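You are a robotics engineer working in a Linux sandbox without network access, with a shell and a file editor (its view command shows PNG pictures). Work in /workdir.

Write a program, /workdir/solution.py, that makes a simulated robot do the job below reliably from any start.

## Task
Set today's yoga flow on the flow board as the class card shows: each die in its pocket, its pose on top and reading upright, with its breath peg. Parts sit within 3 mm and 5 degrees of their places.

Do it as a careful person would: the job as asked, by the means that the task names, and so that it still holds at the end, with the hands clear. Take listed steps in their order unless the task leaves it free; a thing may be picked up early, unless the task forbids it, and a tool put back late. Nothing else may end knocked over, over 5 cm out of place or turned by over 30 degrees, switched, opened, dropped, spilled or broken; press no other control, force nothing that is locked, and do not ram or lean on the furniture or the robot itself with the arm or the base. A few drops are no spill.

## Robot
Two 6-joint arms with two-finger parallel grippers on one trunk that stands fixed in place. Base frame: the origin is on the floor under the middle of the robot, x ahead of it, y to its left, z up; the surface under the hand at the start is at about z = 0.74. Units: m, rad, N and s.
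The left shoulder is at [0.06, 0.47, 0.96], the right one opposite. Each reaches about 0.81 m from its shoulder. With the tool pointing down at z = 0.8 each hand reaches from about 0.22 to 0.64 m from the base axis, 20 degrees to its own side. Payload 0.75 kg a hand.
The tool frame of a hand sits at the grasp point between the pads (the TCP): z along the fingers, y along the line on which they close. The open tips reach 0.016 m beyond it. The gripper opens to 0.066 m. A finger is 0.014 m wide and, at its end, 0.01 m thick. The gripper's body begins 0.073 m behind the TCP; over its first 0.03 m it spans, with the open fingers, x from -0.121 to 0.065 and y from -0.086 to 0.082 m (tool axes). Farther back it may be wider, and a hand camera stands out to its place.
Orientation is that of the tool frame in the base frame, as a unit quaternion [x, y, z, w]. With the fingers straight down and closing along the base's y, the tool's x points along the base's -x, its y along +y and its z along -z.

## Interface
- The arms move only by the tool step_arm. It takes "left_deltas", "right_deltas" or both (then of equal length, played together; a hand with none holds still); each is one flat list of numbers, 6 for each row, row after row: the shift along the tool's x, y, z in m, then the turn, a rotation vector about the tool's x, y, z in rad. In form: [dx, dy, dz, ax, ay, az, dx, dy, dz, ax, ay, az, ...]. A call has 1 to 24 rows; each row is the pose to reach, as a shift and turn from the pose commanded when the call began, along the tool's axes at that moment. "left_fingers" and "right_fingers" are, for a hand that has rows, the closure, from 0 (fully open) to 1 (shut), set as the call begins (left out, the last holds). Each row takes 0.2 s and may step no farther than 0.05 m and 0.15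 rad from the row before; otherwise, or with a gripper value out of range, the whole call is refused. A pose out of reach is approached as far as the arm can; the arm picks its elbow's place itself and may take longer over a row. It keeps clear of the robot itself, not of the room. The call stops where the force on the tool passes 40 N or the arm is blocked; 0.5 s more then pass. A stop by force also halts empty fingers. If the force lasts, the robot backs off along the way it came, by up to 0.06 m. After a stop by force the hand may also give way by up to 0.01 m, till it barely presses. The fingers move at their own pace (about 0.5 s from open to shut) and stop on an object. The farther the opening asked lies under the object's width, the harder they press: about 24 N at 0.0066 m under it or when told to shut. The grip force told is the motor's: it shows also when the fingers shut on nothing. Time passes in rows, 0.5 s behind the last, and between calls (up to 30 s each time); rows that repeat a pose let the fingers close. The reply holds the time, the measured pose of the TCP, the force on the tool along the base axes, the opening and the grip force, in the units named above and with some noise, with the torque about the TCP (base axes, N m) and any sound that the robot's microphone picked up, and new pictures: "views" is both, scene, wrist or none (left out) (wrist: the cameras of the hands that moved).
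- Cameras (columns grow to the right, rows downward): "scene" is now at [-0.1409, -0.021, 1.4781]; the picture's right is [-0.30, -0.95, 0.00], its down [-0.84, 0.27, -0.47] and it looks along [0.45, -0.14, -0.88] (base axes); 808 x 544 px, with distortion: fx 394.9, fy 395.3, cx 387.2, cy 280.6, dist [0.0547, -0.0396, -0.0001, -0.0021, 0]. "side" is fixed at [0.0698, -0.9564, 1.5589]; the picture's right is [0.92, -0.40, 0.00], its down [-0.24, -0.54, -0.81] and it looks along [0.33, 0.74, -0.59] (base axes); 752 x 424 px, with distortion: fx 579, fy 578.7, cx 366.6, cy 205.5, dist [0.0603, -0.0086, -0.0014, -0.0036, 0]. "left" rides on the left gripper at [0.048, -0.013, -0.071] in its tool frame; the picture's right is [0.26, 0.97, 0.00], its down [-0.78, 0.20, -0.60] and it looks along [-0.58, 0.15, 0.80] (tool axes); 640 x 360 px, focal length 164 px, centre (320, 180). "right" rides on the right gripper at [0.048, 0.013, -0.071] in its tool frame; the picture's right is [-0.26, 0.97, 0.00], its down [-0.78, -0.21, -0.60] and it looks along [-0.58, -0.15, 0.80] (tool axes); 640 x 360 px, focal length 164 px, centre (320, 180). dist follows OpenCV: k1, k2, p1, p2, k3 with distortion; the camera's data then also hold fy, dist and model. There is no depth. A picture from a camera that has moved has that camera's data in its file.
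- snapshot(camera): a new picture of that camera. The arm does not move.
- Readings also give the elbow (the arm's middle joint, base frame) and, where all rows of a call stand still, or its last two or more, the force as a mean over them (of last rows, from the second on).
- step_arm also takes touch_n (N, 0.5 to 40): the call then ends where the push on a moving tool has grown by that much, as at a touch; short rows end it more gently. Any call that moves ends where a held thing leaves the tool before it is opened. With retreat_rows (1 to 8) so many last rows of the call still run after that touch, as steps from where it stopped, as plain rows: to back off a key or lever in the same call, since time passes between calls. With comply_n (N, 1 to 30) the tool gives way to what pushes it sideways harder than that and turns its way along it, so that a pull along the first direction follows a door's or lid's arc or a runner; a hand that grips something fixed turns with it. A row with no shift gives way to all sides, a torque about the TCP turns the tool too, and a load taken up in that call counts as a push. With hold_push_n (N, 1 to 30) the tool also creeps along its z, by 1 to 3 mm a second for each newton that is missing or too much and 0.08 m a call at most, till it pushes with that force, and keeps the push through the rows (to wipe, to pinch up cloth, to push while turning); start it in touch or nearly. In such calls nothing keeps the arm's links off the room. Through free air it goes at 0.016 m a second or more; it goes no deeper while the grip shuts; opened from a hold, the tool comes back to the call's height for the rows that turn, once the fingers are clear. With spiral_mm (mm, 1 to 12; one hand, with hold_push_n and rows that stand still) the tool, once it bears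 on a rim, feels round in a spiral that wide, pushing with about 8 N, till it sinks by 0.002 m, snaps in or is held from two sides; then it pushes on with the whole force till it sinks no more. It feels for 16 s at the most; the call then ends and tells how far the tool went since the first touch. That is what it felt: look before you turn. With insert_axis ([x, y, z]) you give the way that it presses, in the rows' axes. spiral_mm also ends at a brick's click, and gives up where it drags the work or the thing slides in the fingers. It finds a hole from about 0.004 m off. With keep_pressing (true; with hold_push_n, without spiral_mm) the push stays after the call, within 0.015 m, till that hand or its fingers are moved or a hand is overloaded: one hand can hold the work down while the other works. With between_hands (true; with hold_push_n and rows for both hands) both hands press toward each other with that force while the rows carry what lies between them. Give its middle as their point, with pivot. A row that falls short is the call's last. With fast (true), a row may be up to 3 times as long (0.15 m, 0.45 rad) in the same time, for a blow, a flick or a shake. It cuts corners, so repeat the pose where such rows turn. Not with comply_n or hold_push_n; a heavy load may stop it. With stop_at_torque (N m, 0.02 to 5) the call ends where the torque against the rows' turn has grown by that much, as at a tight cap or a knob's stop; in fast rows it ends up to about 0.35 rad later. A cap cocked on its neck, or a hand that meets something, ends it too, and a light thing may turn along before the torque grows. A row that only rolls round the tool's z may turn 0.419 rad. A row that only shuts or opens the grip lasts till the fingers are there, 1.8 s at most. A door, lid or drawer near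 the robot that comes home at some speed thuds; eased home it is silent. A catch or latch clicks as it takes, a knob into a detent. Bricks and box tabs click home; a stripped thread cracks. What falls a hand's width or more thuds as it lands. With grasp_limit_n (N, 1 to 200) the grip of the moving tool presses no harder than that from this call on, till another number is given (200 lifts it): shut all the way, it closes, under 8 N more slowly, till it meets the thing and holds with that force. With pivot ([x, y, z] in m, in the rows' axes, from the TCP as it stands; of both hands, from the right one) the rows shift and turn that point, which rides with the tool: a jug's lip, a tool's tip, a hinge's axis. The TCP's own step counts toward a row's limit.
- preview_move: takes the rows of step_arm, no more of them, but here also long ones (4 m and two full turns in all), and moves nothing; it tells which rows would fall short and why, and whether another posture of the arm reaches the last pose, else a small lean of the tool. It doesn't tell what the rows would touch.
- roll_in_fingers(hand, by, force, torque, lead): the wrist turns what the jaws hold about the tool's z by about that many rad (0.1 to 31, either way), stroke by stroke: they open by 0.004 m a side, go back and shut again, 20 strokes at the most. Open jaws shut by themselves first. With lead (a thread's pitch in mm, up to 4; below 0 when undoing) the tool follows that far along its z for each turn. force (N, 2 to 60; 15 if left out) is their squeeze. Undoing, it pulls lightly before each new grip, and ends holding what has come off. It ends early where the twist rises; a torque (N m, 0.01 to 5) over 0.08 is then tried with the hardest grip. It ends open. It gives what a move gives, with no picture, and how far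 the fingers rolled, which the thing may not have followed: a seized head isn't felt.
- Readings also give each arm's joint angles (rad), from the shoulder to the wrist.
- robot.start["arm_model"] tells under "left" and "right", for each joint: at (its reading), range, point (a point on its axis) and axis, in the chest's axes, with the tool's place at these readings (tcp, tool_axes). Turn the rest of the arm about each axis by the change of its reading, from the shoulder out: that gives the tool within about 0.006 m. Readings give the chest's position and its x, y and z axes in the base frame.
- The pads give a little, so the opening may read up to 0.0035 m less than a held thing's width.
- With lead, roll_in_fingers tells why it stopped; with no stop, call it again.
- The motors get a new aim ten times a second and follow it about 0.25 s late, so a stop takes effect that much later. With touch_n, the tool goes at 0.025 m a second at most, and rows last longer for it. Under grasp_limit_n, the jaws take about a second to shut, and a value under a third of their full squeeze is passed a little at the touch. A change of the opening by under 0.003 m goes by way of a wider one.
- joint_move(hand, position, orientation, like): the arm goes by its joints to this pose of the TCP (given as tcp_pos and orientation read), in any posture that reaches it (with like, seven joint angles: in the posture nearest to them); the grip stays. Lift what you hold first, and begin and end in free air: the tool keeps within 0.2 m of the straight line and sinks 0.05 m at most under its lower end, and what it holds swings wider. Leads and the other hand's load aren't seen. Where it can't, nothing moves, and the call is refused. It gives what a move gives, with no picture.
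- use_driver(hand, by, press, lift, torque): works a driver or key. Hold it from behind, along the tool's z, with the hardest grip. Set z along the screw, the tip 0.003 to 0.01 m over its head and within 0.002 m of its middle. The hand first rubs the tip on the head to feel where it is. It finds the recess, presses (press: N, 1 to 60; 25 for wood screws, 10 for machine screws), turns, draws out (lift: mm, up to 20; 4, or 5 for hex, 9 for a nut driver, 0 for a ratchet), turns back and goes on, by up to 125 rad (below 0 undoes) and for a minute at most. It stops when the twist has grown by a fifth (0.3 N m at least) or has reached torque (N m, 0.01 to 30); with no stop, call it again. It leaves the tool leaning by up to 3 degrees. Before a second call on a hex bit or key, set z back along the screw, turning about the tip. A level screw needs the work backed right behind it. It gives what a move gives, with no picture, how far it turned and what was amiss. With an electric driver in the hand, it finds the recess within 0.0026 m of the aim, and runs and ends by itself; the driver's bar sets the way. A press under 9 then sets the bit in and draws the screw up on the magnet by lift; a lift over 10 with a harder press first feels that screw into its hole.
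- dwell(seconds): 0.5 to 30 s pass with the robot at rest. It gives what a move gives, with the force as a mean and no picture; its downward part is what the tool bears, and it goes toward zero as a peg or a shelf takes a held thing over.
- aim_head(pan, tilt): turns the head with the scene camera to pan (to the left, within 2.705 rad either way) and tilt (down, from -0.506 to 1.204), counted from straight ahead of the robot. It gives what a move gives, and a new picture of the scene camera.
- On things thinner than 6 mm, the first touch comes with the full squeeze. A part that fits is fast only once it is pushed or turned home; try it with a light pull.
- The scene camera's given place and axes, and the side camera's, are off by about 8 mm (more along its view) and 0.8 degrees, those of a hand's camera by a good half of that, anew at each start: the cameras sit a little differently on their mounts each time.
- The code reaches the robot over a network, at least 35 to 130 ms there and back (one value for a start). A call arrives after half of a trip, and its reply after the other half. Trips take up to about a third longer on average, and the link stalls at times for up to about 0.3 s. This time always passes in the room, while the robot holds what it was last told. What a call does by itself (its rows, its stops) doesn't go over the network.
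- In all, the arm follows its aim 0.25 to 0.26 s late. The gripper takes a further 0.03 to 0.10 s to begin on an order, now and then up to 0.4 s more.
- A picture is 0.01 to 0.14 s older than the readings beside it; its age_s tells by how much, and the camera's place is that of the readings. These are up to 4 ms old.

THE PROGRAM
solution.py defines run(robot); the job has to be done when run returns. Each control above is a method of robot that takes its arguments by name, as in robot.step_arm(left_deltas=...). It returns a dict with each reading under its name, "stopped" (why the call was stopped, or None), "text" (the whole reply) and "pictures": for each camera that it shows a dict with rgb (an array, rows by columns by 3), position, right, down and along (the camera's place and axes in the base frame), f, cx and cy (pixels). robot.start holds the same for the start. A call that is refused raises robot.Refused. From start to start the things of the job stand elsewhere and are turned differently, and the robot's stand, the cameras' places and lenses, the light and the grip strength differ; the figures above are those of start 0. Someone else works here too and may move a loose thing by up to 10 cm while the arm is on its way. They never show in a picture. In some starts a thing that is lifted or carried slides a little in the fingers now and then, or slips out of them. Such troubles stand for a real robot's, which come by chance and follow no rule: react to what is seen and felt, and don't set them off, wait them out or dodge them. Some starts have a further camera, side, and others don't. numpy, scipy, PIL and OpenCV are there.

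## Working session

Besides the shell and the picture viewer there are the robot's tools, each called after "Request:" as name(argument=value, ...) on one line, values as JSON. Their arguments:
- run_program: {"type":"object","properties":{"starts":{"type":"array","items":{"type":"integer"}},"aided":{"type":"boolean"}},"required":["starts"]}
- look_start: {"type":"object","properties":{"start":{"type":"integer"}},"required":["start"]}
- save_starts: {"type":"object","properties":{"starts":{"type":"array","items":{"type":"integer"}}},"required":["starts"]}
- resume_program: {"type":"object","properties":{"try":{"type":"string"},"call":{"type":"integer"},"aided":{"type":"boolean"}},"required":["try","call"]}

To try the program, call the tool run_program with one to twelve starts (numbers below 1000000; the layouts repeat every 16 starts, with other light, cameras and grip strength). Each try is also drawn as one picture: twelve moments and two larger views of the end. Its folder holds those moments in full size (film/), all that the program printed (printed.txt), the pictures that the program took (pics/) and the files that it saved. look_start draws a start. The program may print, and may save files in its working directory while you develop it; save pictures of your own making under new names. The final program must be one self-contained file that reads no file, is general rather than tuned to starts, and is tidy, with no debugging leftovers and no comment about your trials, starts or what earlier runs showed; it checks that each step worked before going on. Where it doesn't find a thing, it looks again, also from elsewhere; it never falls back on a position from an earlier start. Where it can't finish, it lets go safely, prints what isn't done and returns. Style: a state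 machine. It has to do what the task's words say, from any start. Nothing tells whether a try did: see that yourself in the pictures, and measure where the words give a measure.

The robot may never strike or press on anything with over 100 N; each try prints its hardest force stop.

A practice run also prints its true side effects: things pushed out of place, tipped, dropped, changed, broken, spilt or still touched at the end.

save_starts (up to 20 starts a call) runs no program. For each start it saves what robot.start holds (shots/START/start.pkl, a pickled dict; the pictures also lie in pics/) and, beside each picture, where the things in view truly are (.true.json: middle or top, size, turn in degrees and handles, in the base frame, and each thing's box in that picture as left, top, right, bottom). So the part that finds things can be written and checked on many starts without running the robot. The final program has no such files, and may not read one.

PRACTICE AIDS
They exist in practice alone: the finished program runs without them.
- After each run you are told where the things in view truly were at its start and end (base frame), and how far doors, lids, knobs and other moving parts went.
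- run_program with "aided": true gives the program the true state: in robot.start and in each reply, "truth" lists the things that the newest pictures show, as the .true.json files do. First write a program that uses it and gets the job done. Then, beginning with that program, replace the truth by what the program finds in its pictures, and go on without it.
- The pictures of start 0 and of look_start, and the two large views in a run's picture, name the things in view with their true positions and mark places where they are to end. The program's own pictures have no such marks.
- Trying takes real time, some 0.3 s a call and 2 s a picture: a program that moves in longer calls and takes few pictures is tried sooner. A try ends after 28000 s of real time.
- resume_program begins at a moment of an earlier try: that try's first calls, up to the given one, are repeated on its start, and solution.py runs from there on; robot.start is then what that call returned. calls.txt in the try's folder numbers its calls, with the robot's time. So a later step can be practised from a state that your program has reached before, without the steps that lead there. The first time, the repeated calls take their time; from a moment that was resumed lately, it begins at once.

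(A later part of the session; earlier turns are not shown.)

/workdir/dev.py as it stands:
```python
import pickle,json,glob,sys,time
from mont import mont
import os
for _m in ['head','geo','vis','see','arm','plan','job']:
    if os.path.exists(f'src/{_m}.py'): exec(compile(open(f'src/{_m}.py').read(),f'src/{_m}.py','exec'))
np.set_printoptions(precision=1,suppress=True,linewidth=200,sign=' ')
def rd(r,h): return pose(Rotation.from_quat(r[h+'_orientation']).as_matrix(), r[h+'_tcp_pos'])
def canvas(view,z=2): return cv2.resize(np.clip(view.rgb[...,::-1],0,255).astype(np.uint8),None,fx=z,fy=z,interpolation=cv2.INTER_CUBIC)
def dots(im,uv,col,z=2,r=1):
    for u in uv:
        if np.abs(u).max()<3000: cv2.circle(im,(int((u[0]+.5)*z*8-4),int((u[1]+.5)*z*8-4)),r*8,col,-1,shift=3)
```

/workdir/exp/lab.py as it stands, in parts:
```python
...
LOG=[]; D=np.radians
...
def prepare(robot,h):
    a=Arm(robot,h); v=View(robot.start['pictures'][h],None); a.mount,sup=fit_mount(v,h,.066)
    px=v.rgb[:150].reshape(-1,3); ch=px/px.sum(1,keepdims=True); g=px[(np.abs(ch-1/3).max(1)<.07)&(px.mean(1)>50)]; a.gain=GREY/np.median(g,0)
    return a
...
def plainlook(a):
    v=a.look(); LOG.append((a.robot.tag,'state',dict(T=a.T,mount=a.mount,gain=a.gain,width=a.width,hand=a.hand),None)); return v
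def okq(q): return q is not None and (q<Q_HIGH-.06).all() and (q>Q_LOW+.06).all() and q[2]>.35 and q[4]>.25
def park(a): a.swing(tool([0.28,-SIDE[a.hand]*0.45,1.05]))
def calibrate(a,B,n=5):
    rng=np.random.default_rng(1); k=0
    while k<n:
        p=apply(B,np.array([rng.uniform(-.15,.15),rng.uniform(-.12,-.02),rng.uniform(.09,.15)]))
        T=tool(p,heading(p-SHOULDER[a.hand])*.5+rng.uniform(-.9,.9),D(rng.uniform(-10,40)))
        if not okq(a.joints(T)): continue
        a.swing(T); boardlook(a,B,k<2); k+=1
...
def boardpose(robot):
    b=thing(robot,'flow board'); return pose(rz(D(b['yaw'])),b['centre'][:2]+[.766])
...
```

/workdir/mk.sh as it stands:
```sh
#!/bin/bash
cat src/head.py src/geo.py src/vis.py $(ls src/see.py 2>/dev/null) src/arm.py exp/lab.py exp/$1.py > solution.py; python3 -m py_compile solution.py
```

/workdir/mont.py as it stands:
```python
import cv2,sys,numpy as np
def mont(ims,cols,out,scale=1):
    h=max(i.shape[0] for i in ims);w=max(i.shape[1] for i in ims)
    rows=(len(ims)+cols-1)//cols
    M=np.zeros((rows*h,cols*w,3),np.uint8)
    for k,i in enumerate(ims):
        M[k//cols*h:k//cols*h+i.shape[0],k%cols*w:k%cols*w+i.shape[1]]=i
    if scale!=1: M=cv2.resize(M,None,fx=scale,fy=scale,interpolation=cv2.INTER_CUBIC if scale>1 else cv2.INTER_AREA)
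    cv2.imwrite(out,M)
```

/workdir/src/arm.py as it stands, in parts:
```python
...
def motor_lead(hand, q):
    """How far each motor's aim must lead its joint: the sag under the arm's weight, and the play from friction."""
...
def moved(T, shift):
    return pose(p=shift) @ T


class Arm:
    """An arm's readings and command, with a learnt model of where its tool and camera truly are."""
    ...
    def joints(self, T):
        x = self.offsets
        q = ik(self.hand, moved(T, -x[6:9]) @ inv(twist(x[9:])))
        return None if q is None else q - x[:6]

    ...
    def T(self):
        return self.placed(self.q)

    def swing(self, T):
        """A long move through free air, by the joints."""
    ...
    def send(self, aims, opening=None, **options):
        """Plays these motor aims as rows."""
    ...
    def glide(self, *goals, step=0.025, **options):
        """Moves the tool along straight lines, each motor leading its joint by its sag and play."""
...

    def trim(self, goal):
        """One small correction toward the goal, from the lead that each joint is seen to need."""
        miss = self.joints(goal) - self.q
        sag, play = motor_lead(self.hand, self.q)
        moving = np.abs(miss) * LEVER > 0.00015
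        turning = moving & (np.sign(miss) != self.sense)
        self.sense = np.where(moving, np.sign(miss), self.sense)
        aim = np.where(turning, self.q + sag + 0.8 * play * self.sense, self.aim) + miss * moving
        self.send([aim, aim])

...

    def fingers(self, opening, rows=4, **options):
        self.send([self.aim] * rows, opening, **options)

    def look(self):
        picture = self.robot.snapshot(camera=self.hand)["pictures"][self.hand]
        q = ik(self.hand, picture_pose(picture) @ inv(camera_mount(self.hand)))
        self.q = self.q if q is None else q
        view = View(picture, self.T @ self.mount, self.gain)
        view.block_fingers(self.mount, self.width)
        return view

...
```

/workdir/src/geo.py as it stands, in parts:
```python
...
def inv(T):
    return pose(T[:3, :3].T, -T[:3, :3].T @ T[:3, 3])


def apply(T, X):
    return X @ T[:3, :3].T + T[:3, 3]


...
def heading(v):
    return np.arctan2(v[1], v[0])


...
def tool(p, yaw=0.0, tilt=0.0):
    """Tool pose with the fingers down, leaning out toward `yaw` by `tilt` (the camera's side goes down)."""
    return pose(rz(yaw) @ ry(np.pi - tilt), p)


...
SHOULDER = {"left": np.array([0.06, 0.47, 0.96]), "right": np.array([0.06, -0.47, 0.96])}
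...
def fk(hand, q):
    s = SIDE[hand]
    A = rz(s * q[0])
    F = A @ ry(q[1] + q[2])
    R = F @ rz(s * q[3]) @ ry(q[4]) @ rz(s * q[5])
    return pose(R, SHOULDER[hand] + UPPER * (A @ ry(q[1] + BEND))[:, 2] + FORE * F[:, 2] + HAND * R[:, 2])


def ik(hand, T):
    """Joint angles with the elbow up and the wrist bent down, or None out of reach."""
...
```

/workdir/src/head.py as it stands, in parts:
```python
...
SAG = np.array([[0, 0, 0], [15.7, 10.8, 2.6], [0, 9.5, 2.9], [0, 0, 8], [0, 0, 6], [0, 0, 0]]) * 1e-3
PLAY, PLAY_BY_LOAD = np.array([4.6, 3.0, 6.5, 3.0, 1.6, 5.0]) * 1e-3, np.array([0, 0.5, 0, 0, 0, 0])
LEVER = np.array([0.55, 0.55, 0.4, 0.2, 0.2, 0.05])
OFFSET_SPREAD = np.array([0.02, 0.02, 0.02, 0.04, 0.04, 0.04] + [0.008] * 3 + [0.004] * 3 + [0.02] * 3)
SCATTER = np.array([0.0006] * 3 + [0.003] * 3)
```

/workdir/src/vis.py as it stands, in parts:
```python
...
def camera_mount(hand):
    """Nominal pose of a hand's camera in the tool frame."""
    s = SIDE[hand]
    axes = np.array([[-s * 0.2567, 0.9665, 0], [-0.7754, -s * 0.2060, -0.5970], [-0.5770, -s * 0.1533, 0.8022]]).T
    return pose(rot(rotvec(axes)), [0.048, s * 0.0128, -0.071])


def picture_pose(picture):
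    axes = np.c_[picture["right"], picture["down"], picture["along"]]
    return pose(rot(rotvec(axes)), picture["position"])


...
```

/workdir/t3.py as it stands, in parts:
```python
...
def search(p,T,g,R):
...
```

```bash
cd /workdir; cat runs/006_start0/printed.txt | cut -c1-130
```

```text
[  0.  -22.2 -10.1  -1.4  -2.1   0. ] [  4.6  14.1   6.5   3.    1.6   5. ]
swing    3.6 pos [ 0.3  0.9 -0.4] dq [-2.5  2.1 -4.   5.3  6.7 -2.1] lead-sag [-2.1 12.1 10.5 -8.3 -8.3 -2.9]
  dwell  4.7 pos [ 0.3  0.9 -0.7] dq [-2.2  1.5 -1.4  3.5  3.2 -2.4] lead-sag [-2.4 12.6  7.9 -6.6 -4.8 -2.6]
  dwell  5.8 pos [ 0.2  1.  -1.1] dq [-2.7  2.3 -2.   5.4  4.3 -3.9] lead-sag [-1.9 11.8  8.4 -8.4 -5.9 -1.1]
  dwell  6.9 pos [ 0.1  1.1 -1.4] dq [-2.7  2.2 -0.7  5.2  3.2 -3.5] lead-sag [-1.9 12.   7.2 -8.2 -4.8 -1.5]
  dwell  10.4 pos [ 0.4  1.4 -2.1] dq [-2.7  3.8 -1.2  2.6  3.6 -0.1] lead-sag [-1.9 10.3  7.7 -5.6 -5.2 -4.9]
  dwell  14.0 pos [ 0.2  1.7 -2.7] dq [-2.9  3.4  1.7  2.1  1.1  0.5] lead-sag [-1.7 10.8  4.7 -5.1 -2.7 -5.5]
glide    14.9 pos [-1.2 -0.2 -0.7] dq [ 2.4  0.4  1.1 -2.   2.7  3.3] lead-sag [ 2.2 13.8  5.4 -1.  -4.3  1.7]
  dwell  16.0 pos [-1.2 -0.2 -1. ] dq [ 2.4  0.8  1.4 -2.2  2.   3.6] lead-sag [ 2.2 13.4  5.1 -0.8 -3.6  1.4]
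  dwell  17.1 pos [-1.3 -0.1 -1.8] dq [ 2.2  1.4  3.2 -2.2 -0.6  2. ] lead-sag [ 2.4 12.8  3.2 -0.8 -1.   3. ]
  dwell  18.1 pos [-1.5 -0.1 -2. ] dq [ 2.5  1.2  4.3 -2.6 -1.4  2.7] lead-sag [ 2.1 13.   2.2 -0.4 -0.2  2.3]
  dwell  21.6 pos [-1.8 -0.1 -2.6] dq [ 3.3  2.8  2.9 -3.6  1.6  5.7] lead-sag [ 1.3 11.3  3.6  0.6 -3.2 -0.7]
  dwell  25.2 pos [-2.4 -0.2 -3.2] dq [ 4.5  3.9  2.4 -4.4  4.   7.1] lead-sag [ 0.1 10.3  4.   1.4 -5.7 -2.1]
glide    26.2 pos [ 0.7  0.9 -1.5] dq [-2.6  3.7 -2.4  2.8  2.2 -0.2] lead-sag [ -2.  -17.7  -4.1   0.2  -0.6  -4.8]
  dwell  27.2 pos [ 0.5  0.8 -1.2] dq [-2.2  3.1 -2.3  2.7  2.8  0.2] lead-sag [ -2.4 -17.   -4.2   0.3  -1.3  -5.2]
  dwell  28.3 pos [ 0.8  0.6 -0.4] dq [-2.9  2.6 -4.3  5.6  3.8 -2.4] lead-sag [ -1.7 -16.6  -2.2  -2.6  -2.2  -2.6]
  dwell  29.3 pos [ 0.9  0.4 -0. ] dq [-2.4  2.1 -4.2  3.7  2.8 -0.8] lead-sag [ -2.2 -16.   -2.3  -0.8  -1.2  -4.2]
  dwell  32.9 pos [ 1.4  0.1  1. ] dq [-2.8  1.3 -5.8  4.8  2.2 -2. ] lead-sag [ -1.8 -15.3  -0.7  -1.8  -0.6  -3. ]
  dwell  36.4 pos [ 1.6 -0.   2.2] dq [-2.5 -0.4 -6.3  3.2  2.6 -1.4] lead-sag [ -2.1 -13.6  -0.1  -0.2  -1.   -3.6]
glide    37.4 pos [ 0.  -1.   0.4] dq [ 0.9  3.3 -8.7  4.2  9.1 -3.1] lead-sag [  3.7  10.8  15.3  -7.2 -10.7   8.1]
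relax    38.4 pos [-0.7  0.1 -0.9] dq [ 1.4  4.5 -7.5  0.7 13.7 -1. ] lead-sag [-0.5 -1.2 -1.2  3.5 -4.6 -2.2]
  dwell  39.4 pos [-0.6 -0.1 -0.7] dq [ 1.6  4.9 -9.   0.9 14.7 -1.1] lead-sag [-0.6 -1.6  0.2  3.3 -5.7 -2. ]
  dwell  40.5 pos [-0.6 -0.1 -0.6] dq [ 1.6  4.7 -9.1  0.9 15.  -1.2] lead-sag [-0.6 -1.4  0.3  3.3 -5.9 -1.9]
  dwell  44.0 pos [-0.5 -0.5 -0.2] dq [ 1.8  3.9 -8.3  1.1 12.4 -0.8] lead-sag [-0.8 -0.6 -0.4  3.1 -3.3 -2.3]
glide    45.1 pos [-1.  -1.6  0.8] dq [ 3.   1.  -5.1  2.2  5.7  2.8] lead-sag [  1.6 -15.   -1.4   1.   -4.1   2.2]
relax    45.9 pos [-1.3 -1.6  1.5] dq [ 4.   0.1 -6.2  0.2  9.2  4.2] lead-sag [-1.1  0.8  1.1  2.  -3.5 -1.4]
  dwell  46.9 pos [-1.3 -1.6  1.7] dq [ 3.6  0.7 -8.5  2.5 12.1  2.1] lead-sag [-0.6  0.3  3.4 -0.3 -6.4  0.7]
  dwell  48.0 pos [-1.2 -1.7  1.8] dq [ 4.   0.3 -7.5  0.5 10.3  3.8] lead-sag [-1.1  0.7  2.4  1.7 -4.6 -1.1]
  dwell  51.6 pos [-1.  -1.6  2.1] dq [ 3.6  0.2 -8.4  0.9 11.1  3. ] lead-sag [-0.6  0.8  3.3  1.3 -5.4 -0.2]
joint 0
  0.0    52.3 pos [-0.3  0.5 -0.1] dq [ 0.3 -1.1  2.2 -2.3  0.4  1.5] lead-sag [-0.3  1.1 -2.2  2.3 -0.4 -1.5]
  3.3    53.1 pos [-0.3  0.5  0.2] dq [ 0.3 -1.4  1.7 -2.1  1.1  1.3] lead-sag [ 3.   1.4 -1.7  2.1 -1.1 -1.3]
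  6.6    53.9 pos [-0.3 -1.3  0.5] dq [ 2.  -0.1 -0.9 -0.3 -2.  -0.1] lead-sag [ 4.6  0.1  0.9  0.3  2.   0.1]
  9.9    54.6 pos [-1.4 -3.1  0.8] dq [ 5.5 -0.5 -0.5 -0.7 -4.2 -0.1] lead-sag [ 4.4  0.5  0.5  0.7  4.2  0.1]
  13.2   55.4 pos [-3.7 -3.7  0.5] dq [ 8.8 -1.4  0.2  1.6  2.2 -0.8] lead-sag [ 4.4  1.4 -0.2 -1.6 -2.2  0.8]
  16.5   56.1 pos [-4.8 -5.1  0.5] dq [12.8 -0.  -2.2 -1.3  5.4  2.2] lead-sag [ 3.7  0.   2.2  1.3 -5.4 -2.2]
  9.9    56.9 pos [-4.8 -5.2  0.5] dq [12.8  0.1 -2.5 -0.8  5.3 -0.1] lead-sag [-2.9 -0.1  2.5  0.8 -5.3  0.1]
  3.3    57.8 pos [-2.5 -3.5  0.4] dq [ 6.5 -0.8  0.3  3.  -2.6  2.9] lead-sag [-3.2  0.8 -0.3 -3.   2.6 -2.9]
  -3.3   58.5 pos [-0.  -1.1  0.9] dq [ 1.5 -1.1  0.2 -1.3 -3.7 -1.8] lead-sag [-4.8  1.1 -0.2  1.3  3.7  1.8]
  -6.6   59.3 pos [ 1.5  0.5  1. ] dq [-1.9 -0.4 -1.5 -2.4 -1.9 -1. ] lead-sag [-4.7  0.4  1.5  2.4  1.9  1. ]
  -9.9   60.1 pos [ 2.3  1.4  0.9] dq [-5.6 -0.6 -1.3  3.5 -3.  -1.1] lead-sag [-4.3  0.6  1.3 -3.5  3.   1.1]
  -13.2  60.8 pos [ 4.   3.6  0.8] dq [-10.2  -0.6  -1.1   2.6  -2.6  -1.2] lead-sag [-3.   0.6  1.1 -2.6  2.7  1.2]
  0.0    61.6 pos [ 1.4  2.5  0.5] dq [-6.  -0.9 -1.3  5.3  4.6 -3. ] lead-sag [ 6.   0.9  1.3 -5.3 -4.6  3. ]
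joint 1
  0.0    62.4 pos [-0.5 -0.7 -0.2] dq [ 2.  -0.5  2.2 -2.7 -3.2  1.6] lead-sag [-2.   0.5 -2.2  2.7  3.2 -1.6]
  8.1    63.1 pos [-0.2 -0.7 -0.1] dq [ 2.2  0.9 -0.6 -4.4 -0.4  2.2] lead-sag [-2.2  7.2  0.6  4.4  0.4 -2.2]
  16.1   63.9 pos [-0.6 -0.5 -1.2] dq [ 2.1  1.5  1.6 -3.2 -1.8  1.9] lead-sag [-2.1 14.6 -1.6  3.2  1.8 -1.9]
  24.2   64.6 pos [-1.3 -1.3 -5.4] dq [ 2.5 10.  -0.9  2.5 -1.3  0.2] lead-sag [-2.5 14.2  0.9 -2.6  1.3 -0.2]
  32.2   65.4 pos [ -2.3   0.3 -12.6] dq [ 1.7 22.1 -1.4  3.6  4.7 -0.1] lead-sag [-1.7 10.2  1.2 -3.6 -4.8  0.1]
  40.3   66.4 pos [ -1.9   0.2 -16.7] dq [ 2.  30.6 -2.6  0.5  1.6  0.9] lead-sag [-2.   9.9  2.4 -0.5 -1.8 -0.9]
  24.2   67.1 pos [ -2.1   0.6 -17.5] dq [ 1.5 32.5 -4.3  2.2  5.5 -1. ] lead-sag [-1.5 -8.1  4.1 -2.2 -5.7  1. ]
  8.1    67.9 pos [-0.9 -1.  -9.6] dq [ 1.5 19.4 -4.6  3.5  0.3 -0.6] lead-sag [ -1.5 -11.2   4.5  -3.5  -0.4   0.6]
  -8.1   68.7 pos [ 0.3 -1.  -1.7] dq [ 1.6  5.5 -3.7 -2.7 -0.7  0.8] lead-sag [ -1.6 -13.5   3.7   2.7   0.7  -0.8]
  -16.1  69.5 pos [-0.2 -1.6  1.6] dq [ 1.3  0.  -5.5  4.3  3.  -1.7] lead-sag [ -1.3 -16.1   5.5  -4.3  -3.    1.7]
  -24.2  70.3 pos [ 0.9 -1.2  9. ] dq [  1.6 -13.2  -3.9  -4.1   2.2   1. ] lead-sag [ -1.6 -11.    4.    4.1  -2.1  -1. ]
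  -32.2  71.1 pos [ 0.6 -1.9 11.6] dq [  0.9 -18.8  -2.3   2.9  -0.8  -3.1] lead-sag [ -0.9 -13.5   2.4  -2.9   1.    3.1]
  0.0    71.9 pos [ 1.1 -1.6  9.8] dq [  1.6 -14.5  -3.7  -3.4  -0.2  -1.5] lead-sag [-1.6 14.4  3.8  3.4  0.2  1.5]
joint 2
  0.0    72.7 pos [-0.4  0.7 -0.7] dq [-0.3 -0.2  1.9 -0.2  1.4  0.1] lead-sag [ 0.3  0.1 -1.9  0.2 -1.4 -0.1]
  4.2    73.5 pos [ 0.1  0.4 -0.3] dq [-0.7 -0.4  1.7  0.1 -1.5 -0.4] lead-sag [ 0.7  0.4  2.5 -0.1  1.5  0.4]
  8.5    74.2 pos [ 0.   0.6 -0.4] dq [-0.3 -0.1  1.3 -1.8  0.5  1. ] lead-sag [ 0.3  0.   7.2  1.8 -0.5 -1. ]
  12.8   75.0 pos [-1.5  2.  -1.7] dq [-0.2 -1.9  7.  -1.2  3.6  0.8] lead-sag [ 0.2  1.8  5.7  1.2 -3.7 -0.8]
  17.0   75.8 pos [-1.5  1.7 -1.6] dq [-0.4 -2.   7.   0.8  2.4 -0.3] lead-sag [ 0.4  1.9 10.  -0.8 -2.5  0.3]
  21.2   76.7 pos [-2.8  2.9 -5.9] dq [-0.5  0.7 15.4  0.7 -1.2 -0.5] lead-sag [ 0.5 -0.8  5.8 -0.7  1.1  0.5]
  12.8   77.5 pos [-3.2  3.5 -5.5] dq [-0.4 -0.6 15.5  0.2  2.9  1.2] lead-sag [ 0.4  0.5 -2.8 -0.2 -3.  -1.2]
  4.2    78.2 pos [-1.7  2.2 -2.3] dq [-0.7 -1.2  7.2  0.8  4.5 -0.4] lead-sag [ 0.7  1.1 -3.  -0.8 -4.5  0.4]
  -4.2   79.0 pos [ 0.8  0.1  2.5] dq [ 0.1 -0.5 -7.4 -2.8  8.4  4. ] lead-sag [-0.1  0.6  3.2  2.8 -8.4 -4. ]
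  -8.5   79.8 pos [ 1.2 -0.7  4. ] dq [ -0.7  -1.  -11.5   2.5   9.4  -2.3] lead-sag [ 0.7  1.   3.1 -2.5 -9.4  2.3]
  -12.8  80.5 pos [ 2.8 -2.6  5.3] dq [  0.   -0.2 -14.1  -0.6  -0.3   0.7] lead-sag [-0.   0.3  1.4  0.6  0.4 -0.7]
  -17.0  81.4 pos [ 2.6 -2.3  5.6] dq [ -0.1  -0.3 -15.7   0.2   3.9  -2.5] lead-sag [ 0.1  0.4 -1.3 -0.1 -3.8  2.5]
  0.0    82.2 pos [ 2.4 -1.6  5.4] dq [ -0.5  -0.4 -15.6  -0.1   7.2  -0.9] lead-sag [ 0.5  0.5 15.6  0.1 -7.1  0.9]
joint 3
  0.0    82.9 pos [ 0.1 -0.3  0.1] dq [-0.3  0.1 -0.5  2.1 -1.1 -1.3] lead-sag [ 0.3 -0.1  0.5 -2.1  1.1  1.3]
  2.5    83.7 pos [ 0.2 -0.3  0.2] dq [-0.5  0.3 -1.1  2.3 -0.6 -1.6] lead-sag [ 0.5 -0.3  1.1  0.2  0.6  1.6]
  5.0    84.5 pos [ 0.2 -0.4  0.3] dq [-0.3  0.4 -1.7  2.3 -0.2 -1.5] lead-sag [ 0.3 -0.4  1.7  2.7  0.2  1.5]
  7.5    85.3 pos [-1.1 -0.2  0.1] dq [ 0.2 -0.3 -1.6  6.4  5.7  0.6] lead-sag [-0.2  0.2  1.6  1.1 -5.7 -0.6]
  10.0   86.0 pos [-1.1 -0.3  0.2] dq [ 0.4 -0.1 -2.2  6.4  6.2  0.7] lead-sag [-0.4  0.1  2.2  3.6 -6.2 -0.7]
  12.5   86.8 pos [-1.1 -0.3  0.3] dq [ 0.4 -0.2 -2.4  6.4  6.4  0.6] lead-sag [-0.4  0.2  2.4  6.  -6.4 -0.6]
  7.5    87.6 pos [-1.  -0.4  0.4] dq [ 0.4  0.2 -3.4  6.6  7.1  0.4] lead-sag [-0.4 -0.2  3.4  0.9 -7.1 -0.4]
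  2.5    88.4 pos [-1.1 -0.5  0.4] dq [ 0.6  0.2 -3.4  6.4  7.1  0.7] lead-sag [-0.6 -0.2  3.4 -4.  -7.1 -0.7]
  -2.5   89.1 pos [-0.6 -0.1  0.6] dq [ 0.7 -1.  -1.   1.2  3.7  1.5] lead-sag [-0.7  1.   1.  -3.7 -3.7 -1.5]
  -5.0   89.9 pos [ 0.3  0.5  1.1] dq [ 0.1 -0.1 -3.8 -3.   6.5  0.4] lead-sag [-0.1  0.1  3.9 -2.  -6.5 -0.4]
  -7.5   90.6 pos [ 0.3  0.5  1.2] dq [ 0.1 -0.2 -4.  -2.9  6.7  0.3] lead-sag [-0.1  0.2  4.  -4.5 -6.8 -0.3]
  -10.0  91.4 pos [ 0.7  0.9  1.4] dq [ 0.6 -0.  -4.5 -8.2  7.7  0.7] lead-sag [-0.6  0.   4.5 -1.8 -7.7 -0.7]
  0.0    92.4 pos [ 0.6  0.4  1.5] dq [ 0.2 -0.7 -3.6 -4.3  4.7 -1.1] lead-sag [-0.2  0.7  3.6  4.4 -4.7  1.1]
joint 4
  0.0    93.1 pos [-1.1  0.3 -0.2] dq [-0.  -0.5 -0.3  4.9  5.7 -0.9] lead-sag [ 0.   0.5  0.3 -5.  -5.7  0.9]
  1.8    93.9 pos [-1.1  0.3 -0. ] dq [-0.  -0.7 -0.6  5.   6.2 -1. ] lead-sag [ 0.   0.7  0.6 -5.1 -4.4  1. ]
  3.6    94.7 pos [-1.   0.2  0.1] dq [-0.  -0.3 -1.7  5.2  6.8 -1.2] lead-sag [ 0.   0.3  1.7 -5.2 -3.3  1.2]
  5.4    95.4 pos [-1.   0.2  0.2] dq [-0.  -0.4 -1.8  5.2  7.1 -1.3] lead-sag [ 0.   0.4  1.8 -5.2 -1.7  1.3]
  7.2    96.2 pos [-1.2  0.4  0.1] dq [ 0.8 -0.5 -1.5  2.4  8.5  2.7] lead-sag [-0.8  0.4  1.5 -2.4 -1.3 -2.7]
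  9.0    96.9 pos [-1.3  1.   0.2] dq [ 0.2 -0.5 -2.6  3.  12.6  1.5] lead-sag [-0.2  0.5  2.6 -3.  -3.7 -1.5]
  5.4    97.7 pos [-1.5  1.3  0.3] dq [-0.4 -1.  -2.7  5.  14.5 -0.3] lead-sag [ 0.4  1.   2.6 -5.  -9.1  0.3]
  1.8    98.5 pos [-0.1 -1.   1.4] dq [ 0.5 -0.6 -3.6  3.8  1.7  0. ] lead-sag [-0.5  0.6  3.6 -3.8  0.1 -0. ]
  -1.8   99.2 pos [-0.1 -1.1  1.4] dq [ 0.6 -0.4 -4.   3.8  1.9  0.2] lead-sag [-0.6  0.4  4.  -3.8 -3.7 -0.2]
  -3.6   100.0 pos [ 0.  -1.1  1.5] dq [ 0.5 -0.2 -4.6  3.9  2.4 -0.2] lead-sag [-0.5  0.2  4.6 -3.9 -5.9  0.2]
  -5.4   100.8 pos [ 0.  -1.1  1.6] dq [ 0.5 -0.3 -4.8  4.   2.6 -0.2] lead-sag [-0.5  0.3  4.8 -4.  -8.   0.2]
  -7.2   101.5 pos [-0.2 -0.8  1.7] dq [ 0.3 -1.4 -3.3  4.3  2.7 -0.2] lead-sag [-0.3  1.4  3.4 -4.3 -9.9  0.2]
  0.0    102.3 pos [-0.1 -0.9  1.9] dq [ 0.3 -1.1 -4.6  4.4  3.6 -0.5] lead-sag [-0.3  1.1  4.6 -4.4 -3.5  0.5]
joint 5
  0.0    103.1 pos [-0.3  0.4 -0.2] dq [ 0.1  0.  -0.  -0.2  2.8 -0.2] lead-sag [-0.1 -0.   0.   0.2 -2.8  0.2]
  3.5    103.8 pos [-0.3  0.3 -0.1] dq [ 0.2  0.2 -0.6 -0.2  3.3 -0.2] lead-sag [-0.2 -0.2  0.6  0.2 -3.3  3.7]
  7.0    104.6 pos [-0.3  0.3 -0. ] dq [ 0.2  0.1 -0.8 -0.1  3.5 -0.2] lead-sag [-0.2 -0.1  0.8  0.1 -3.5  7.2]
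  10.5   105.4 pos [ 0.   0.4  0.3] dq [ 0.1 -0.9  0.5 -2.1  1.1  9.1] lead-sag [-0.1  0.8 -0.5  2.1 -1.1  1.4]
  14.0   106.1 pos [ 0.   0.3  0.4] dq [ 0.3 -0.7 -0.1 -2.1  1.6  9.1] lead-sag [-0.3  0.7  0.1  2.1 -1.6  4.9]
  17.5   106.9 pos [ 0.   0.3  0.5] dq [ 0.3 -0.8 -0.3 -2.   1.8  9. ] lead-sag [-0.3  0.8  0.3  2.  -1.8  8.5]
  10.5   107.7 pos [ 0.   0.2  0.6] dq [ 0.4 -0.7 -0.9 -2.   2.3  9. ] lead-sag [-0.4  0.7  0.9  2.  -2.3  1.5]
  3.5    108.4 pos [ 0.5 -0.9  1.1] dq [ 0.9 -0.6 -1.2 -2.1 -3.2 10. ] lead-sag [-0.9  0.6  1.2  2.1  3.2 -6.5]
  -3.5   109.2 pos [ 0.  -0.6  0.5] dq [ 1.   1.1 -3.6 -0.5  2.9  2.7] lead-sag [-1.  -1.1  3.6  0.5 -2.9 -6.2]
  -7.0   110.0 pos [ 0.2 -0.5  0.7] dq [-0.   0.4 -3.   1.8  1.4  0.7] lead-sag [ 0.  -0.4  3.  -1.9 -1.4 -7.7]
  -10.5  110.7 pos [ 0.2 -0.5  0.8] dq [ 0.5  0.7 -3.9  0.2  2.8 -0.5] lead-sag [ -0.5  -0.7   3.9  -0.1  -2.8 -10. ]
  -14.0  111.5 pos [-1.  -0.6  0.5] dq [  0.9  -0.1  -2.8   5.1   5.5 -17. ] lead-sag [-0.9  0.1  2.8 -5.1 -5.6  3. ]
  0.0    112.3 pos [-0.7 -0.4  0.7] dq [ 0.8  0.6 -4.8  3.5  7.9 -8.3] lead-sag [-0.8 -0.6  4.8 -3.5 -7.9  8.3]
```

```bash
cd /workdir; cat > exp/e5.py <<'E'
def main(robot):
    a=Arm(robot,'left'); R=Arm(robot,'right'); park(R)
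    G=tool([.5,.1,.90],-.3,D(25)); a.swing(G); e=np.eye(6)
    for j in (0,2,3,4,5,1):
        a.send([a.q+motor_lead(a.hand,a.q)[0]]*3)
        base=a.q+motor_lead(a.hand,a.q)[0]; G=a.T; q0=a.q; st=[.002,.004,.003,.002,.002,.003][j]; J=np.array([(fk(a.hand,q0+1e-5*d)[:3,3]-G[:3,3])/1e-5 for d in e])
        print('joint',j,J[j]); tg=e[1]*.007 if j!=1 else e[0]*.003
        for k in (0,1,2,3,4,5,6,4,2,1,0,-1,-2,-3,-4,0):
            b=base+e[j]*k*st; a.send([b+tg,b-tg,b]); d=(a.T[:3,3]-G[:3,3])*1e3
            print('%6.1f'%(k*st*1e3),d,'%6.1f'%(d@J[j]/(J[j]@J[j]+1e-9)),(np.delete(a.reply['left_joint angles'],2)-q0)*1e3)
E
./mk.sh e5
```

```text
(no output)
```

Request:
run_program(starts=[0], aided=true)

```text
start 0: the program ran to its end; ended at 123 s after 104 calls; force stops 0; side effects: none; picture: runs/007_start0/film.png
truly, at the start (base frame, m): flow board middle [0.526, 0.035, 0.753], turned -88.0 degrees; green pose die middle [0.322, -0.107, 0.76], turned -56.0 degrees; purple pose die middle [0.3, -0.007, 0.76], turned 141.0 degrees; red pose die middle [0.372, 0.05, 0.76], turned -172.0 degrees; yellow pose die middle [0.315, 0.203, 0.76], turned 59.0 degrees; teal pose die middle [0.396, 0.185, 0.76], turned -21.0 degrees; black pose die middle [0.406, -0.091, 0.76], turned -14.0 degrees; blue breath peg middle [0.282, 0.084, 0.755], turned 177.0 degrees; orange breath peg middle [0.496, -0.279, 0.755], turned 26.0 degrees; orange breath peg middle [0.425, 0.133, 0.755], turned -14.0 degrees; blue breath peg middle [0.592, -0.233, 0.755], turned 12.0 degrees; blue breath peg middle [0.42, -0.028, 0.755], turned -143.0 degrees; orange breath peg middle [0.298, -0.295, 0.755], turned 177.0 degrees; peg holder middle [0.345,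 -0.2, 0.75], turned -90.0 degrees
truly, at the end (base frame, m): flow board middle [0.526, 0.035, 0.753], turned -88.0 degrees; green pose die middle [0.322, -0.107, 0.76], turned -56.0 degrees; purple pose die middle [0.3, -0.007, 0.76], turned 141.0 degrees; red pose die middle [0.372, 0.05, 0.76], turned -172.0 degrees; yellow pose die middle [0.315, 0.203, 0.76], turned 59.0 degrees; teal pose die middle [0.396, 0.185, 0.76], turned -21.0 degrees; black pose die middle [0.406, -0.091, 0.76], turned -14.0 degrees; blue breath peg middle [0.282, 0.084, 0.755], turned 177.0 degrees; orange breath peg middle [0.496, -0.279, 0.755], turned 26.0 degrees; orange breath peg middle [0.425, 0.133, 0.755], turned -14.0 degrees; blue breath peg middle [0.592, -0.233, 0.755], turned 12.0 degrees; blue breath peg middle [0.42, -0.028, 0.755], turned -143.0 degrees; orange breath peg middle [0.298, -0.295, 0.755], turned 177.0 degrees; class card middle [0.758, -0.081, 0.873], turned -80.0 degrees; peg holder middle [0.345, -0.2, 0.75], turned -90.0 degrees; white petal middle [0.38, 0.439, 0.784], turned -90.0 degrees
7  0.4]    3.1 [-0.2 -0.2 -4.  -0.1  9.2 -2.9]
   0.0 [ 0.8  0.1  1.2]   -4.0 [-0.2 -0.2 -4.  -2.1  2.2 -0.9]
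  -2.0 [ 0.6  0.2  1.2]   -3.0 [-0.2 -0.2 -4.  -2.1  4.2 -0.9]
  -4.0 [ 1.2 -0.8  1.7]   -9.3 [-0.2 -0.2 -4.  -2.1 -2.8 -0.9]
  -6.0 [ 1.7 -1.7  1.3]  -13.4 [-0.2 -0.2 -2.  -0.1 -9.8 -0.9]
  -8.0 [ 0.8 -1.4  1.1]   -9.4 [-0.2 -0.2 -2.   2.9 -6.8 -0.9]
   0.0 [-0.3  0.2  0. ]    1.6 [-0.2 -0.2  0.   1.9  2.2 -0.9]
joint 5 [ 0.  0.  0.]
   0.0 [ 0.2 -0.1  0.1]    0.0 [ 0.3  0.5 -2.7  0.5  2.4 -2.1]
   3.0 [ 0.4 -1.1 -1. ]    0.0 [ 0.3  0.5  2.3  0.5 -9.6 -2.1]
   6.0 [-0.2  0.7 -1.4]    0.0 [ 0.3  0.5  2.3 -3.5 -0.6  6.9]
   9.0 [-0.8  0.4 -0.9]    0.0 [ 0.3  0.5  0.3  1.5  4.4  6.9]
  12.0 [-0.7  0.3 -0.7]    0.0 [ 0.3  0.5  0.3  1.5  2.4  6.9]
  15.0 [-0.3  0.2 -0.4]    0.0 [  0.3   0.5   0.3   0.5   1.4  15.9]
  18.0 [-0.2  0.  -0.3]    0.0 [ 0.3  0.5  0.3 -1.5 -0.6 15.9]
  12.0 [-0.7 -0.2 -0.3]    0.0 [ 0.3  0.5  0.3  1.5  1.4  9.9]
   6.0 [-0.3 -0.3  0. ]    0.0 [ 0.3  0.5  0.3  0.5 -0.6  6.9]
   3.0 [-0.5 -0.1  0.1]    0.0 [ 0.3  0.5 -0.7  1.5  1.4 -2.1]
   0.0 [ 0.7 -0.6  0.6]    0.0 [ 0.3  0.5  0.3 -1.5 -4.6 -2.1]
  -3.0 [-0.4  1.  -0.1]    0.0 [ 0.3  0.5  0.3 -3.5  6.4 -2.1]
  -6.0 [-0.2  0.9  0.1]    0.0 [ 0.3  0.5 -0.7 -3.5  4.4 -2.1]
  -9.0 [ 0.1 -1.   0.5]    0.0 [ 0.3  0.5 -0.7  1.5 -2.6 -9.1]
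 -12.0 [ 0.7 -0.5  0.5]    0.0 [ 0.3 -1.5  0.3 -1.5 -4.6 -9.1]
   0.0 [-0.4  0.2  0. ]    0.0 [ 0.3 -1.5  0.3  0.5  1.4 -5.1]
joint 1 [-0.   0.  -0.6]
   0.0 [ 0.2 -0.2  0.2]   -0.4 [ 0.4 -0.3 -1.7 -0.4  0.6  0.2]
   4.0 [ 0.1  0.1  0.1]   -0.2 [ 0.4 -0.3 -1.7 -2.4  2.6 -0.8]
   8.0 [ 0.6 -0.3  0.5]   -1.0 [ 0.4 -0.3 -1.7 -4.4 -1.4  2.2]
  12.0 [ 0.7 -0.7  0.5]   -1.0 [ 0.4 -0.3 -1.7 -2.4 -4.4  2.2]
  16.0 [-0.3 -0.6 -1.6]    2.7 [ 0.4  2.7  0.3  4.6 -1.4  0.2]
  20.0 [-0.2 -1.  -3.4]    5.8 [ 0.4  6.7  0.3  4.6 -4.4  0.2]
  24.0 [-1.8  0.9 -8.5]   15.1 [  0.4  13.7   2.3   2.6   3.6   0.2]
  16.0 [-0.4  0.6 -7.7]   13.5 [ 0.4 13.7  0.3 -0.4 -1.4 -0.8]
   8.0 [-0.7  0.2 -7.7]   13.4 [ 0.4 13.7  0.3  2.6 -1.4 -0.8]
   4.0 [-1.5  0.6 -8. ]   14.1 [ 0.4 13.7  0.3  2.6  2.6 -0.8]
   0.0 [ 0.1  0.8 -7. ]   12.2 [ 0.4 11.7  0.3 -4.4 -3.4  2.2]
  -4.0 [-0.1  1.1 -6.6]   11.6 [ 0.4 11.7  0.3 -4.4 -1.4  4.2]
  -8.0 [ 0.1  0.2 -2.5]    4.3 [ 0.4  4.7  0.3 -0.4 -1.4  0.2]
 -12.0 [-0.5  0.9 -2.5]    4.5 [ 0.4  2.7  0.3 -0.4  3.6  0.2]
 -16.0 [ 0.   0.1  0.6]   -1.0 [ 0.4 -2.3  0.3 -0.4  2.6  0.2]
   0.0 [ 0.8 -0.8  0.8]   -1.6 [ 0.4 -2.3  2.3 -2.4 -8.4  0.2]
```

```bash
cd /workdir; cat runs/007_start0/printed.txt | cut -c1-130 | head -60
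```

```text
joint 0 [-0.4 -0.4  0. ]
   0.0 [ 0.1 -0.1  0.1]    0.0 [ 1.2  1.1 -1.  -1.4  1.2  0. ]
   2.0 [-0.1  0.2  0.1]   -0.2 [ 1.2  1.1 -1.  -1.4  3.2  0. ]
   4.0 [-1.   0.2  0.3]    0.9 [ 1.2  1.1 -3.   3.6  7.2 -1. ]
   6.0 [-0.1 -1.2  1.1]    1.7 [ 1.2  1.1 -5.   3.6  1.2 -3. ]
   8.0 [ 0.1 -3.1  1.8]    4.0 [ 4.2 -0.9 -5.  -3.4 -3.8 -3. ]
  10.0 [-2.3 -4.1  1.3]    8.1 [ 8.2 -0.9 -5.   0.6  3.2  2. ]
  12.0 [-2.9 -4.   0.7]    8.6 [ 8.2 -0.9 -1.   0.6  1.2  2. ]
   8.0 [-3.6 -4.6 -0.3]   10.2 [ 8.2 -0.9  1.   3.6 -3.8  0. ]
   4.0 [-2.8 -3.9  0.1]    8.4 [ 8.2 -0.9  1.  -1.4 -3.8  0. ]
   2.0 [-2.5 -3.7  0.2]    7.7 [ 8.2 -0.9  1.  -3.4 -3.8  2. ]
   0.0 [-2.1 -1.9 -0.3]    4.9 [ 4.2 -0.9  1.   3.6  0.2  2. ]
  -2.0 [-0.6 -0.7 -0. ]    1.6 [ 1.2 -0.9  1.   0.6 -1.8 -1. ]
  -4.0 [-0.1 -0.7 -0. ]    1.0 [ 1.2 -0.9  2.  -1.4 -5.8 -1. ]
  -6.0 [ 0.6  0.7 -0. ]   -1.6 [-0.8 -0.9  2.  -3.4 -3.8 -1. ]
  -8.0 [ 0.9  2.8 -0.5]   -4.8 [-4.8 -0.9  2.   3.6  3.2 -1. ]
   0.0 [ 1.9  1.4 -0.2]   -4.0 [-4.8 -0.9  4.   3.6 -8.8 -1. ]
joint 2 [-0.2  0.2 -0.4]
   0.0 [-0.3 -0.  -0.3]    0.8 [ 0.8  1.  -0.2 -1.1  2.4  0.4]
   3.0 [ 0.  -0.4 -0.7]    0.8 [ 0.8  1.   1.8 -1.1 -3.6  0.4]
   6.0 [-1.2  1.3 -1.4]    4.8 [ 0.8  1.   2.8 -1.1  5.4  0.4]
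   9.0 [-1.6  0.3 -1.9]    5.2 [ 0.8  1.   4.8  4.9  0.4  0.4]
  12.0 [-2.1  1.5 -3. ]    8.7 [ 0.8 -1.   8.8  0.9  2.4  0.4]
  15.0 [-2.7  2.5 -3.8]   11.6 [ 0.8 -1.   9.8 -1.1  5.4  0.4]
  18.0 [-2.6  1.7 -3.9]   10.9 [ 0.8 -1.   9.8  2.9  2.4  0.4]
  12.0 [-2.1  2.8 -3.9]   11.4 [ 0.8 -1.   9.8 -4.1  5.4  0.4]
   6.0 [-1.8  2.4 -2.7]    8.7 [ 0.8 -1.   6.8 -2.1  7.4  0.4]
   3.0 [-1.1  1.6 -1.2]    4.7 [ 0.8 -1.   2.8 -4.1  5.4  0.4]
   0.0 [-0.6  0.9 -0.8]    2.8 [ 0.8 -1.   1.8 -4.1  3.4  1.4]
  -3.0 [ 0.3  0.2  1.2]   -2.2 [ 0.8 -1.  -4.2 -2.1  7.4  1.4]
  -6.0 [ 0.7 -0.3  2. ]   -4.4 [ 0.8 -1.  -5.2 -2.1  5.4  1.4]
  -9.0 [ 1.2 -1.   3. ]   -7.3 [ 0.8 -1.  -9.2 -1.1  5.4  1.4]
 -12.0 [ 1.9 -2.2  3.6]  -10.2 [ 0.8 -1.  -9.2  0.9 -1.6  0.4]
   0.0 [ 0.6 -0.6  1.1]   -3.1 [ 0.8 -1.  -2.2 -2.1 -1.6  1.4]
joint 3 [-0.1 -0.1 -0. ]
   0.0 [-0.3  0.3 -0. ]    0.1 [ 0.7 -1.1  1.5 -0.9  2.5  1.6]
   2.0 [ 0.6 -0.4  0.5]   -1.9 [ 0.7 -1.1  1.5 -2.9 -2.5  1.6]
   4.0 [-0.6 -0.1  0.1]    3.1 [ 0.7 -1.1 -0.5  2.1  2.5  1.6]
   6.0 [-0.7 -0.4  0.2]    4.7 [ 0.7 -1.1 -0.5  4.1  0.5  1.6]
   8.0 [-0.5 -0.4  0.4]    3.5 [ 0.7 -1.1 -0.5  2.1  0.5  1.6]
  10.0 [-0.8 -1.5  0.5]    9.5 [ 0.7 -1.1 -0.5  9.1 -2.5  1.6]
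  12.0 [-1.7 -1.2  0.7]   12.2 [ 0.7 -1.1 -1.5 14.1  5.5  1.6]
   8.0 [-1.2 -1.6  1.1]   10.9 [ 0.7 -1.1 -3.5 13.1  2.5 -1.4]
   4.0 [-1.1 -0.4  0.4]    6.3 [ 0.7 -1.1 -0.5  6.1  2.5 -1.4]
   2.0 [ 0.1 -0.1  0.9]   -1.4 [ 0.7 -1.1 -0.5 -0.9  0.5  1.6]
   0.0 [-0.4 -0.2  0.2]    2.5 [ 0.7 -1.1  1.5  0.1 -1.5  1.6]
  -2.0 [ 0.5  0.3  0.5]   -4.4 [ 0.7 -1.1  1.5 -6.9 -1.5  3.6]
  -4.0 [ 0.1  0.1  0.4]   -1.5 [ 0.7 -1.1  1.5 -2.9 -1.5  5.6]
  -6.0 [ 0.7  0.7  0.6]   -7.2 [ 0.7 -1.1  1.5 -9.9 -1.5  3.6]
  -8.0 [ 0.   0.8  0.5]   -4.2 [ 0.7 -1.1  1.5 -6.9  2.5  1.6]
   0.0 [-0.6  0.5  0.4]    0.1 [ 0.7 -1.1 -0.5 -0.9  2.5  1.6]
joint 4 [-0.1  0.1 -0.1]
   0.0 [-0.9  1.  -1.3]    8.5 [-0.2 -0.2  0.   1.9  6.2 -2.9]
   2.0 [-0.5  0.5 -1. ]    5.0 [-0.2 -0.2  0.   1.9  2.2 -2.9]
   4.0 [-0.1  0.2 -0.9]    2.6 [-0.2 -0.2  0.   1.9  0.2 -2.9]
   6.0 [-1.3  1.9 -1. ]   12.5 [-0.2 -0.2  0.  -0.1 13.2 -2.9]
   8.0 [-0.4  0.5 -0.3]    3.5 [-0.2 -0.2 -2.   1.9  6.2 -2.9]
  10.0 [-1.4  1.1 -0.8]    9.5 [-0.2 -0.2 -2.   4.9 11.2 -2.9]
  12.0 [-0.8  1.9 -0.6]   10.4 [-0.2 -0.2 -2.  -2.1 13.2 -2.9]
   8.0 [ 0.1  0.6 -0.1]    2.1 [-0.2 -0.2  0.  -2.1  4.2 -2.9]
```

```bash
cd /workdir; cat > t17.py <<'E'
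from dev import *
L=pickle.load(open('runs/005_start0/log.pkl','rb')); ims=[]
for tag,n,k,r in L:
    if r and 'left' in r['pictures']: ims.append((tag,r['pictures']['left']['rgb'][...,::-1].copy()))
print([(i,t) for i,(t,_) in enumerate(ims)])
mont([ims[i][1][:300,120:520] for i in (6,7,8,24,26,27,28,30,31)],3,'v/a.png',1.15)
E
python3 t17.py
```

```text
[(0, ''), (1, ''), (2, ''), (3, ''), (4, ''), (5, ''), (6, 'over die'), (7, 'above'), (8, 'grasp'), (9, 'grasp'), (10, 'lift'), (11, 'hover'), (12, 'low'), (13, 'down -0.012'), (14, 'hover'), (15, 'low'), (16, 'down -0.012'), (17, 'down -0.012'), (18, 'hover'), (19, 'low'), (20, 'down -0.012'), (21, 'down -0.012'), (22, 'over peg'), (23, 'above'), (24, 'grasp'), (25, 'grasp'), (26, 'lift'), (27, 'hover'), (28, 'low'), (29, 'down -0.006'), (30, 'down -0.006'), (31, 'hover'), (32, 'low'), (33, 'down -0.006'), (34, 'down -0.006'), (35, 'hover'), (36, 'low'), (37, 'down -0.006'), (38, 'down -0.006')]
```

View /workdir/v/a.png

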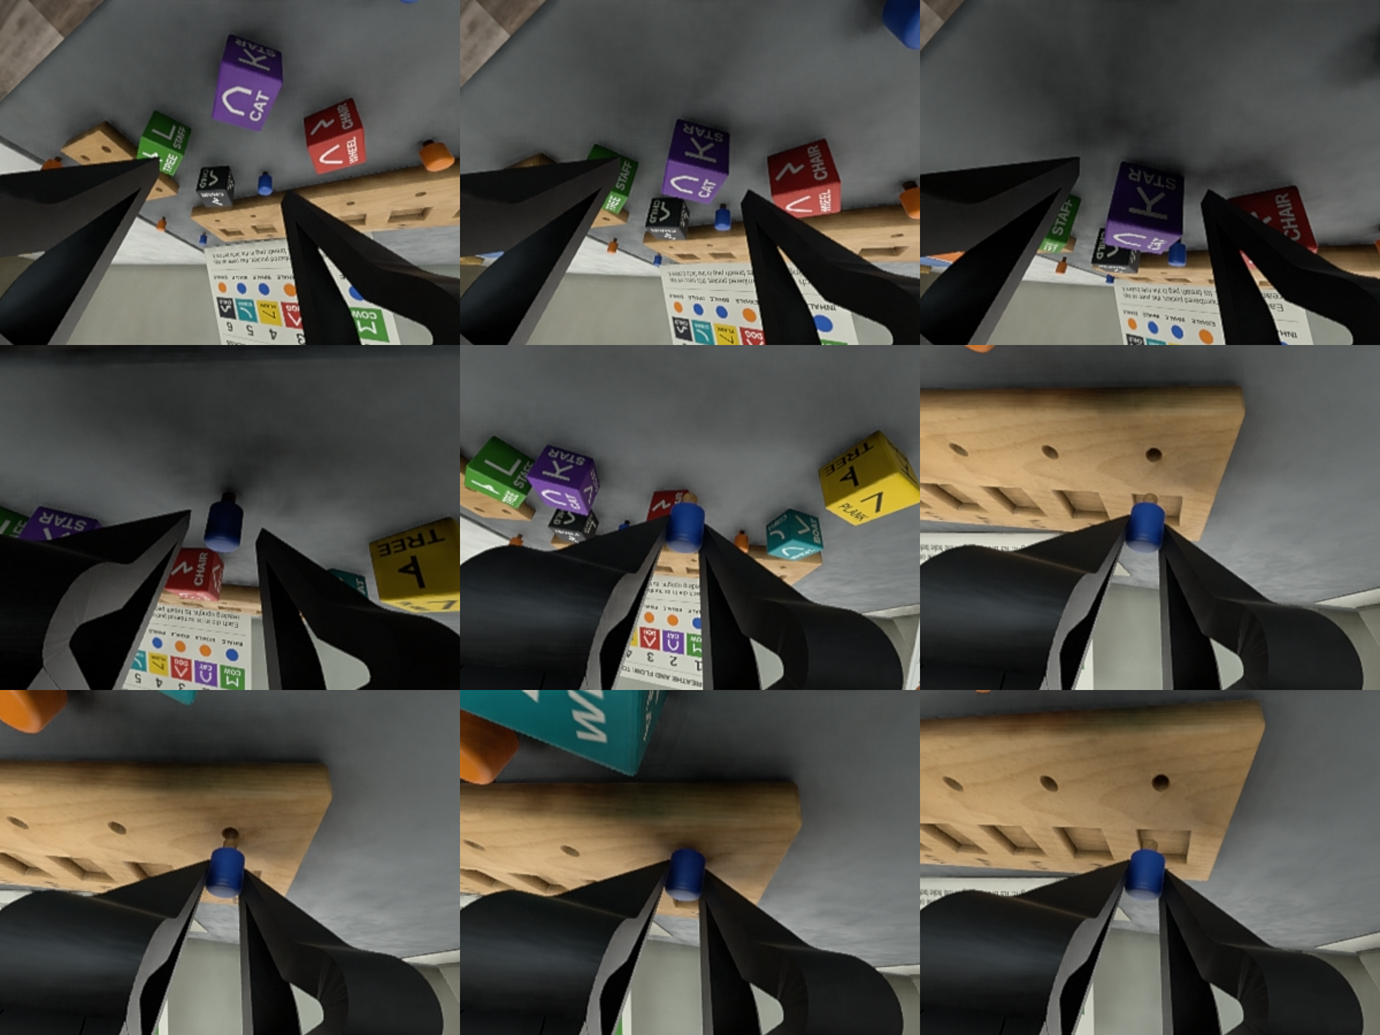

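```bash
cd /workdir
python3 - <<'E'
import re
s=open('src/arm.py').read()
a=s.index('    def trim(self'); b=s.index('    def fingers(self')
s=s[:a]+s[b:]
s=s.replace('''        q = ik(self.hand, picture_pose(picture) @ inv(camera_mount(self.hand)))
        self.q = self.q if q is None else q
''','')
open('src/arm.py','w').write(s)
s=open('src/head.py').read()
s=s.replace("np.array([4.6, 3.0, 6.5, 3.0, 1.6, 5.0])","np.array([4.4, 3.0, 5.5, 2.0, 1.0, 3.5])").replace("LEVER = np.array([0.55, 0.55, 0.4, 0.2, 0.2, 0.05])\n","")
open('src/head.py','w').write(s)
E
cat > exp/e6.py <<'E'
def main(robot):
    import builtins; builtins.print=lambda *a,**k:None
    B=boardpose(robot); rng=np.random.default_rng(int(abs(robot.start['left_tcp_pos'][0])*1e4))
    LOG.append(('start','start',{},dict(robot.start)))
    L,R=prepare(robot,'left'),prepare(robot,'right'); park(L); park(R); robot.tag='survey'; robot.aim_head(pan=.1,tilt=.9)
    things=[t for t in robot.things if 'die' in t['name'] or 'breath' in t['name']]; B=boardpose(robot)
    a=L if rng.random()<.55 else R
    robot.tag='cal'; calibrate(a,B,4); n=0; k=0
    while n<10 and k<5000:
        k+=1; t=things[rng.integers(len(things))]
        if 'breath' in t['name'] and t['tilt']<45 and rng.random()<.6: continue
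        c=np.array(t['centre']); T=tool([0,0,0],heading(c-SHOULDER[a.hand])+rng.uniform(-2.3,2.3),D(rng.uniform(-30,30)))
        T[:3,3]=c-T[:3,:3]@[rng.uniform(.005,.03),0,rng.uniform(.065,.10)]
        q=a.joints(T); lo=apply(T,np.array([[0,.04,.016],[0,-.04,.016],[.065,0,-.06],[-.12,0,-.085],[0,.086,-.07],[0,-.086,-.07]]))
        if not okq(q) or abs(q[3])>1.6 or lo[:,2].min()<.797 or (lo[:,1].max()>.4 and lo[:,2].min()<.84) or lo[:,0].max()>.62: continue
        a.swing(moved(T,[0,0,.07])); a.glide(T); robot.tag='close'; plainlook(a); a.glide(moved(T,[0,0,.07])); n+=1
    park(a)
E
./mk.sh e6
```

```text
(no output)
```

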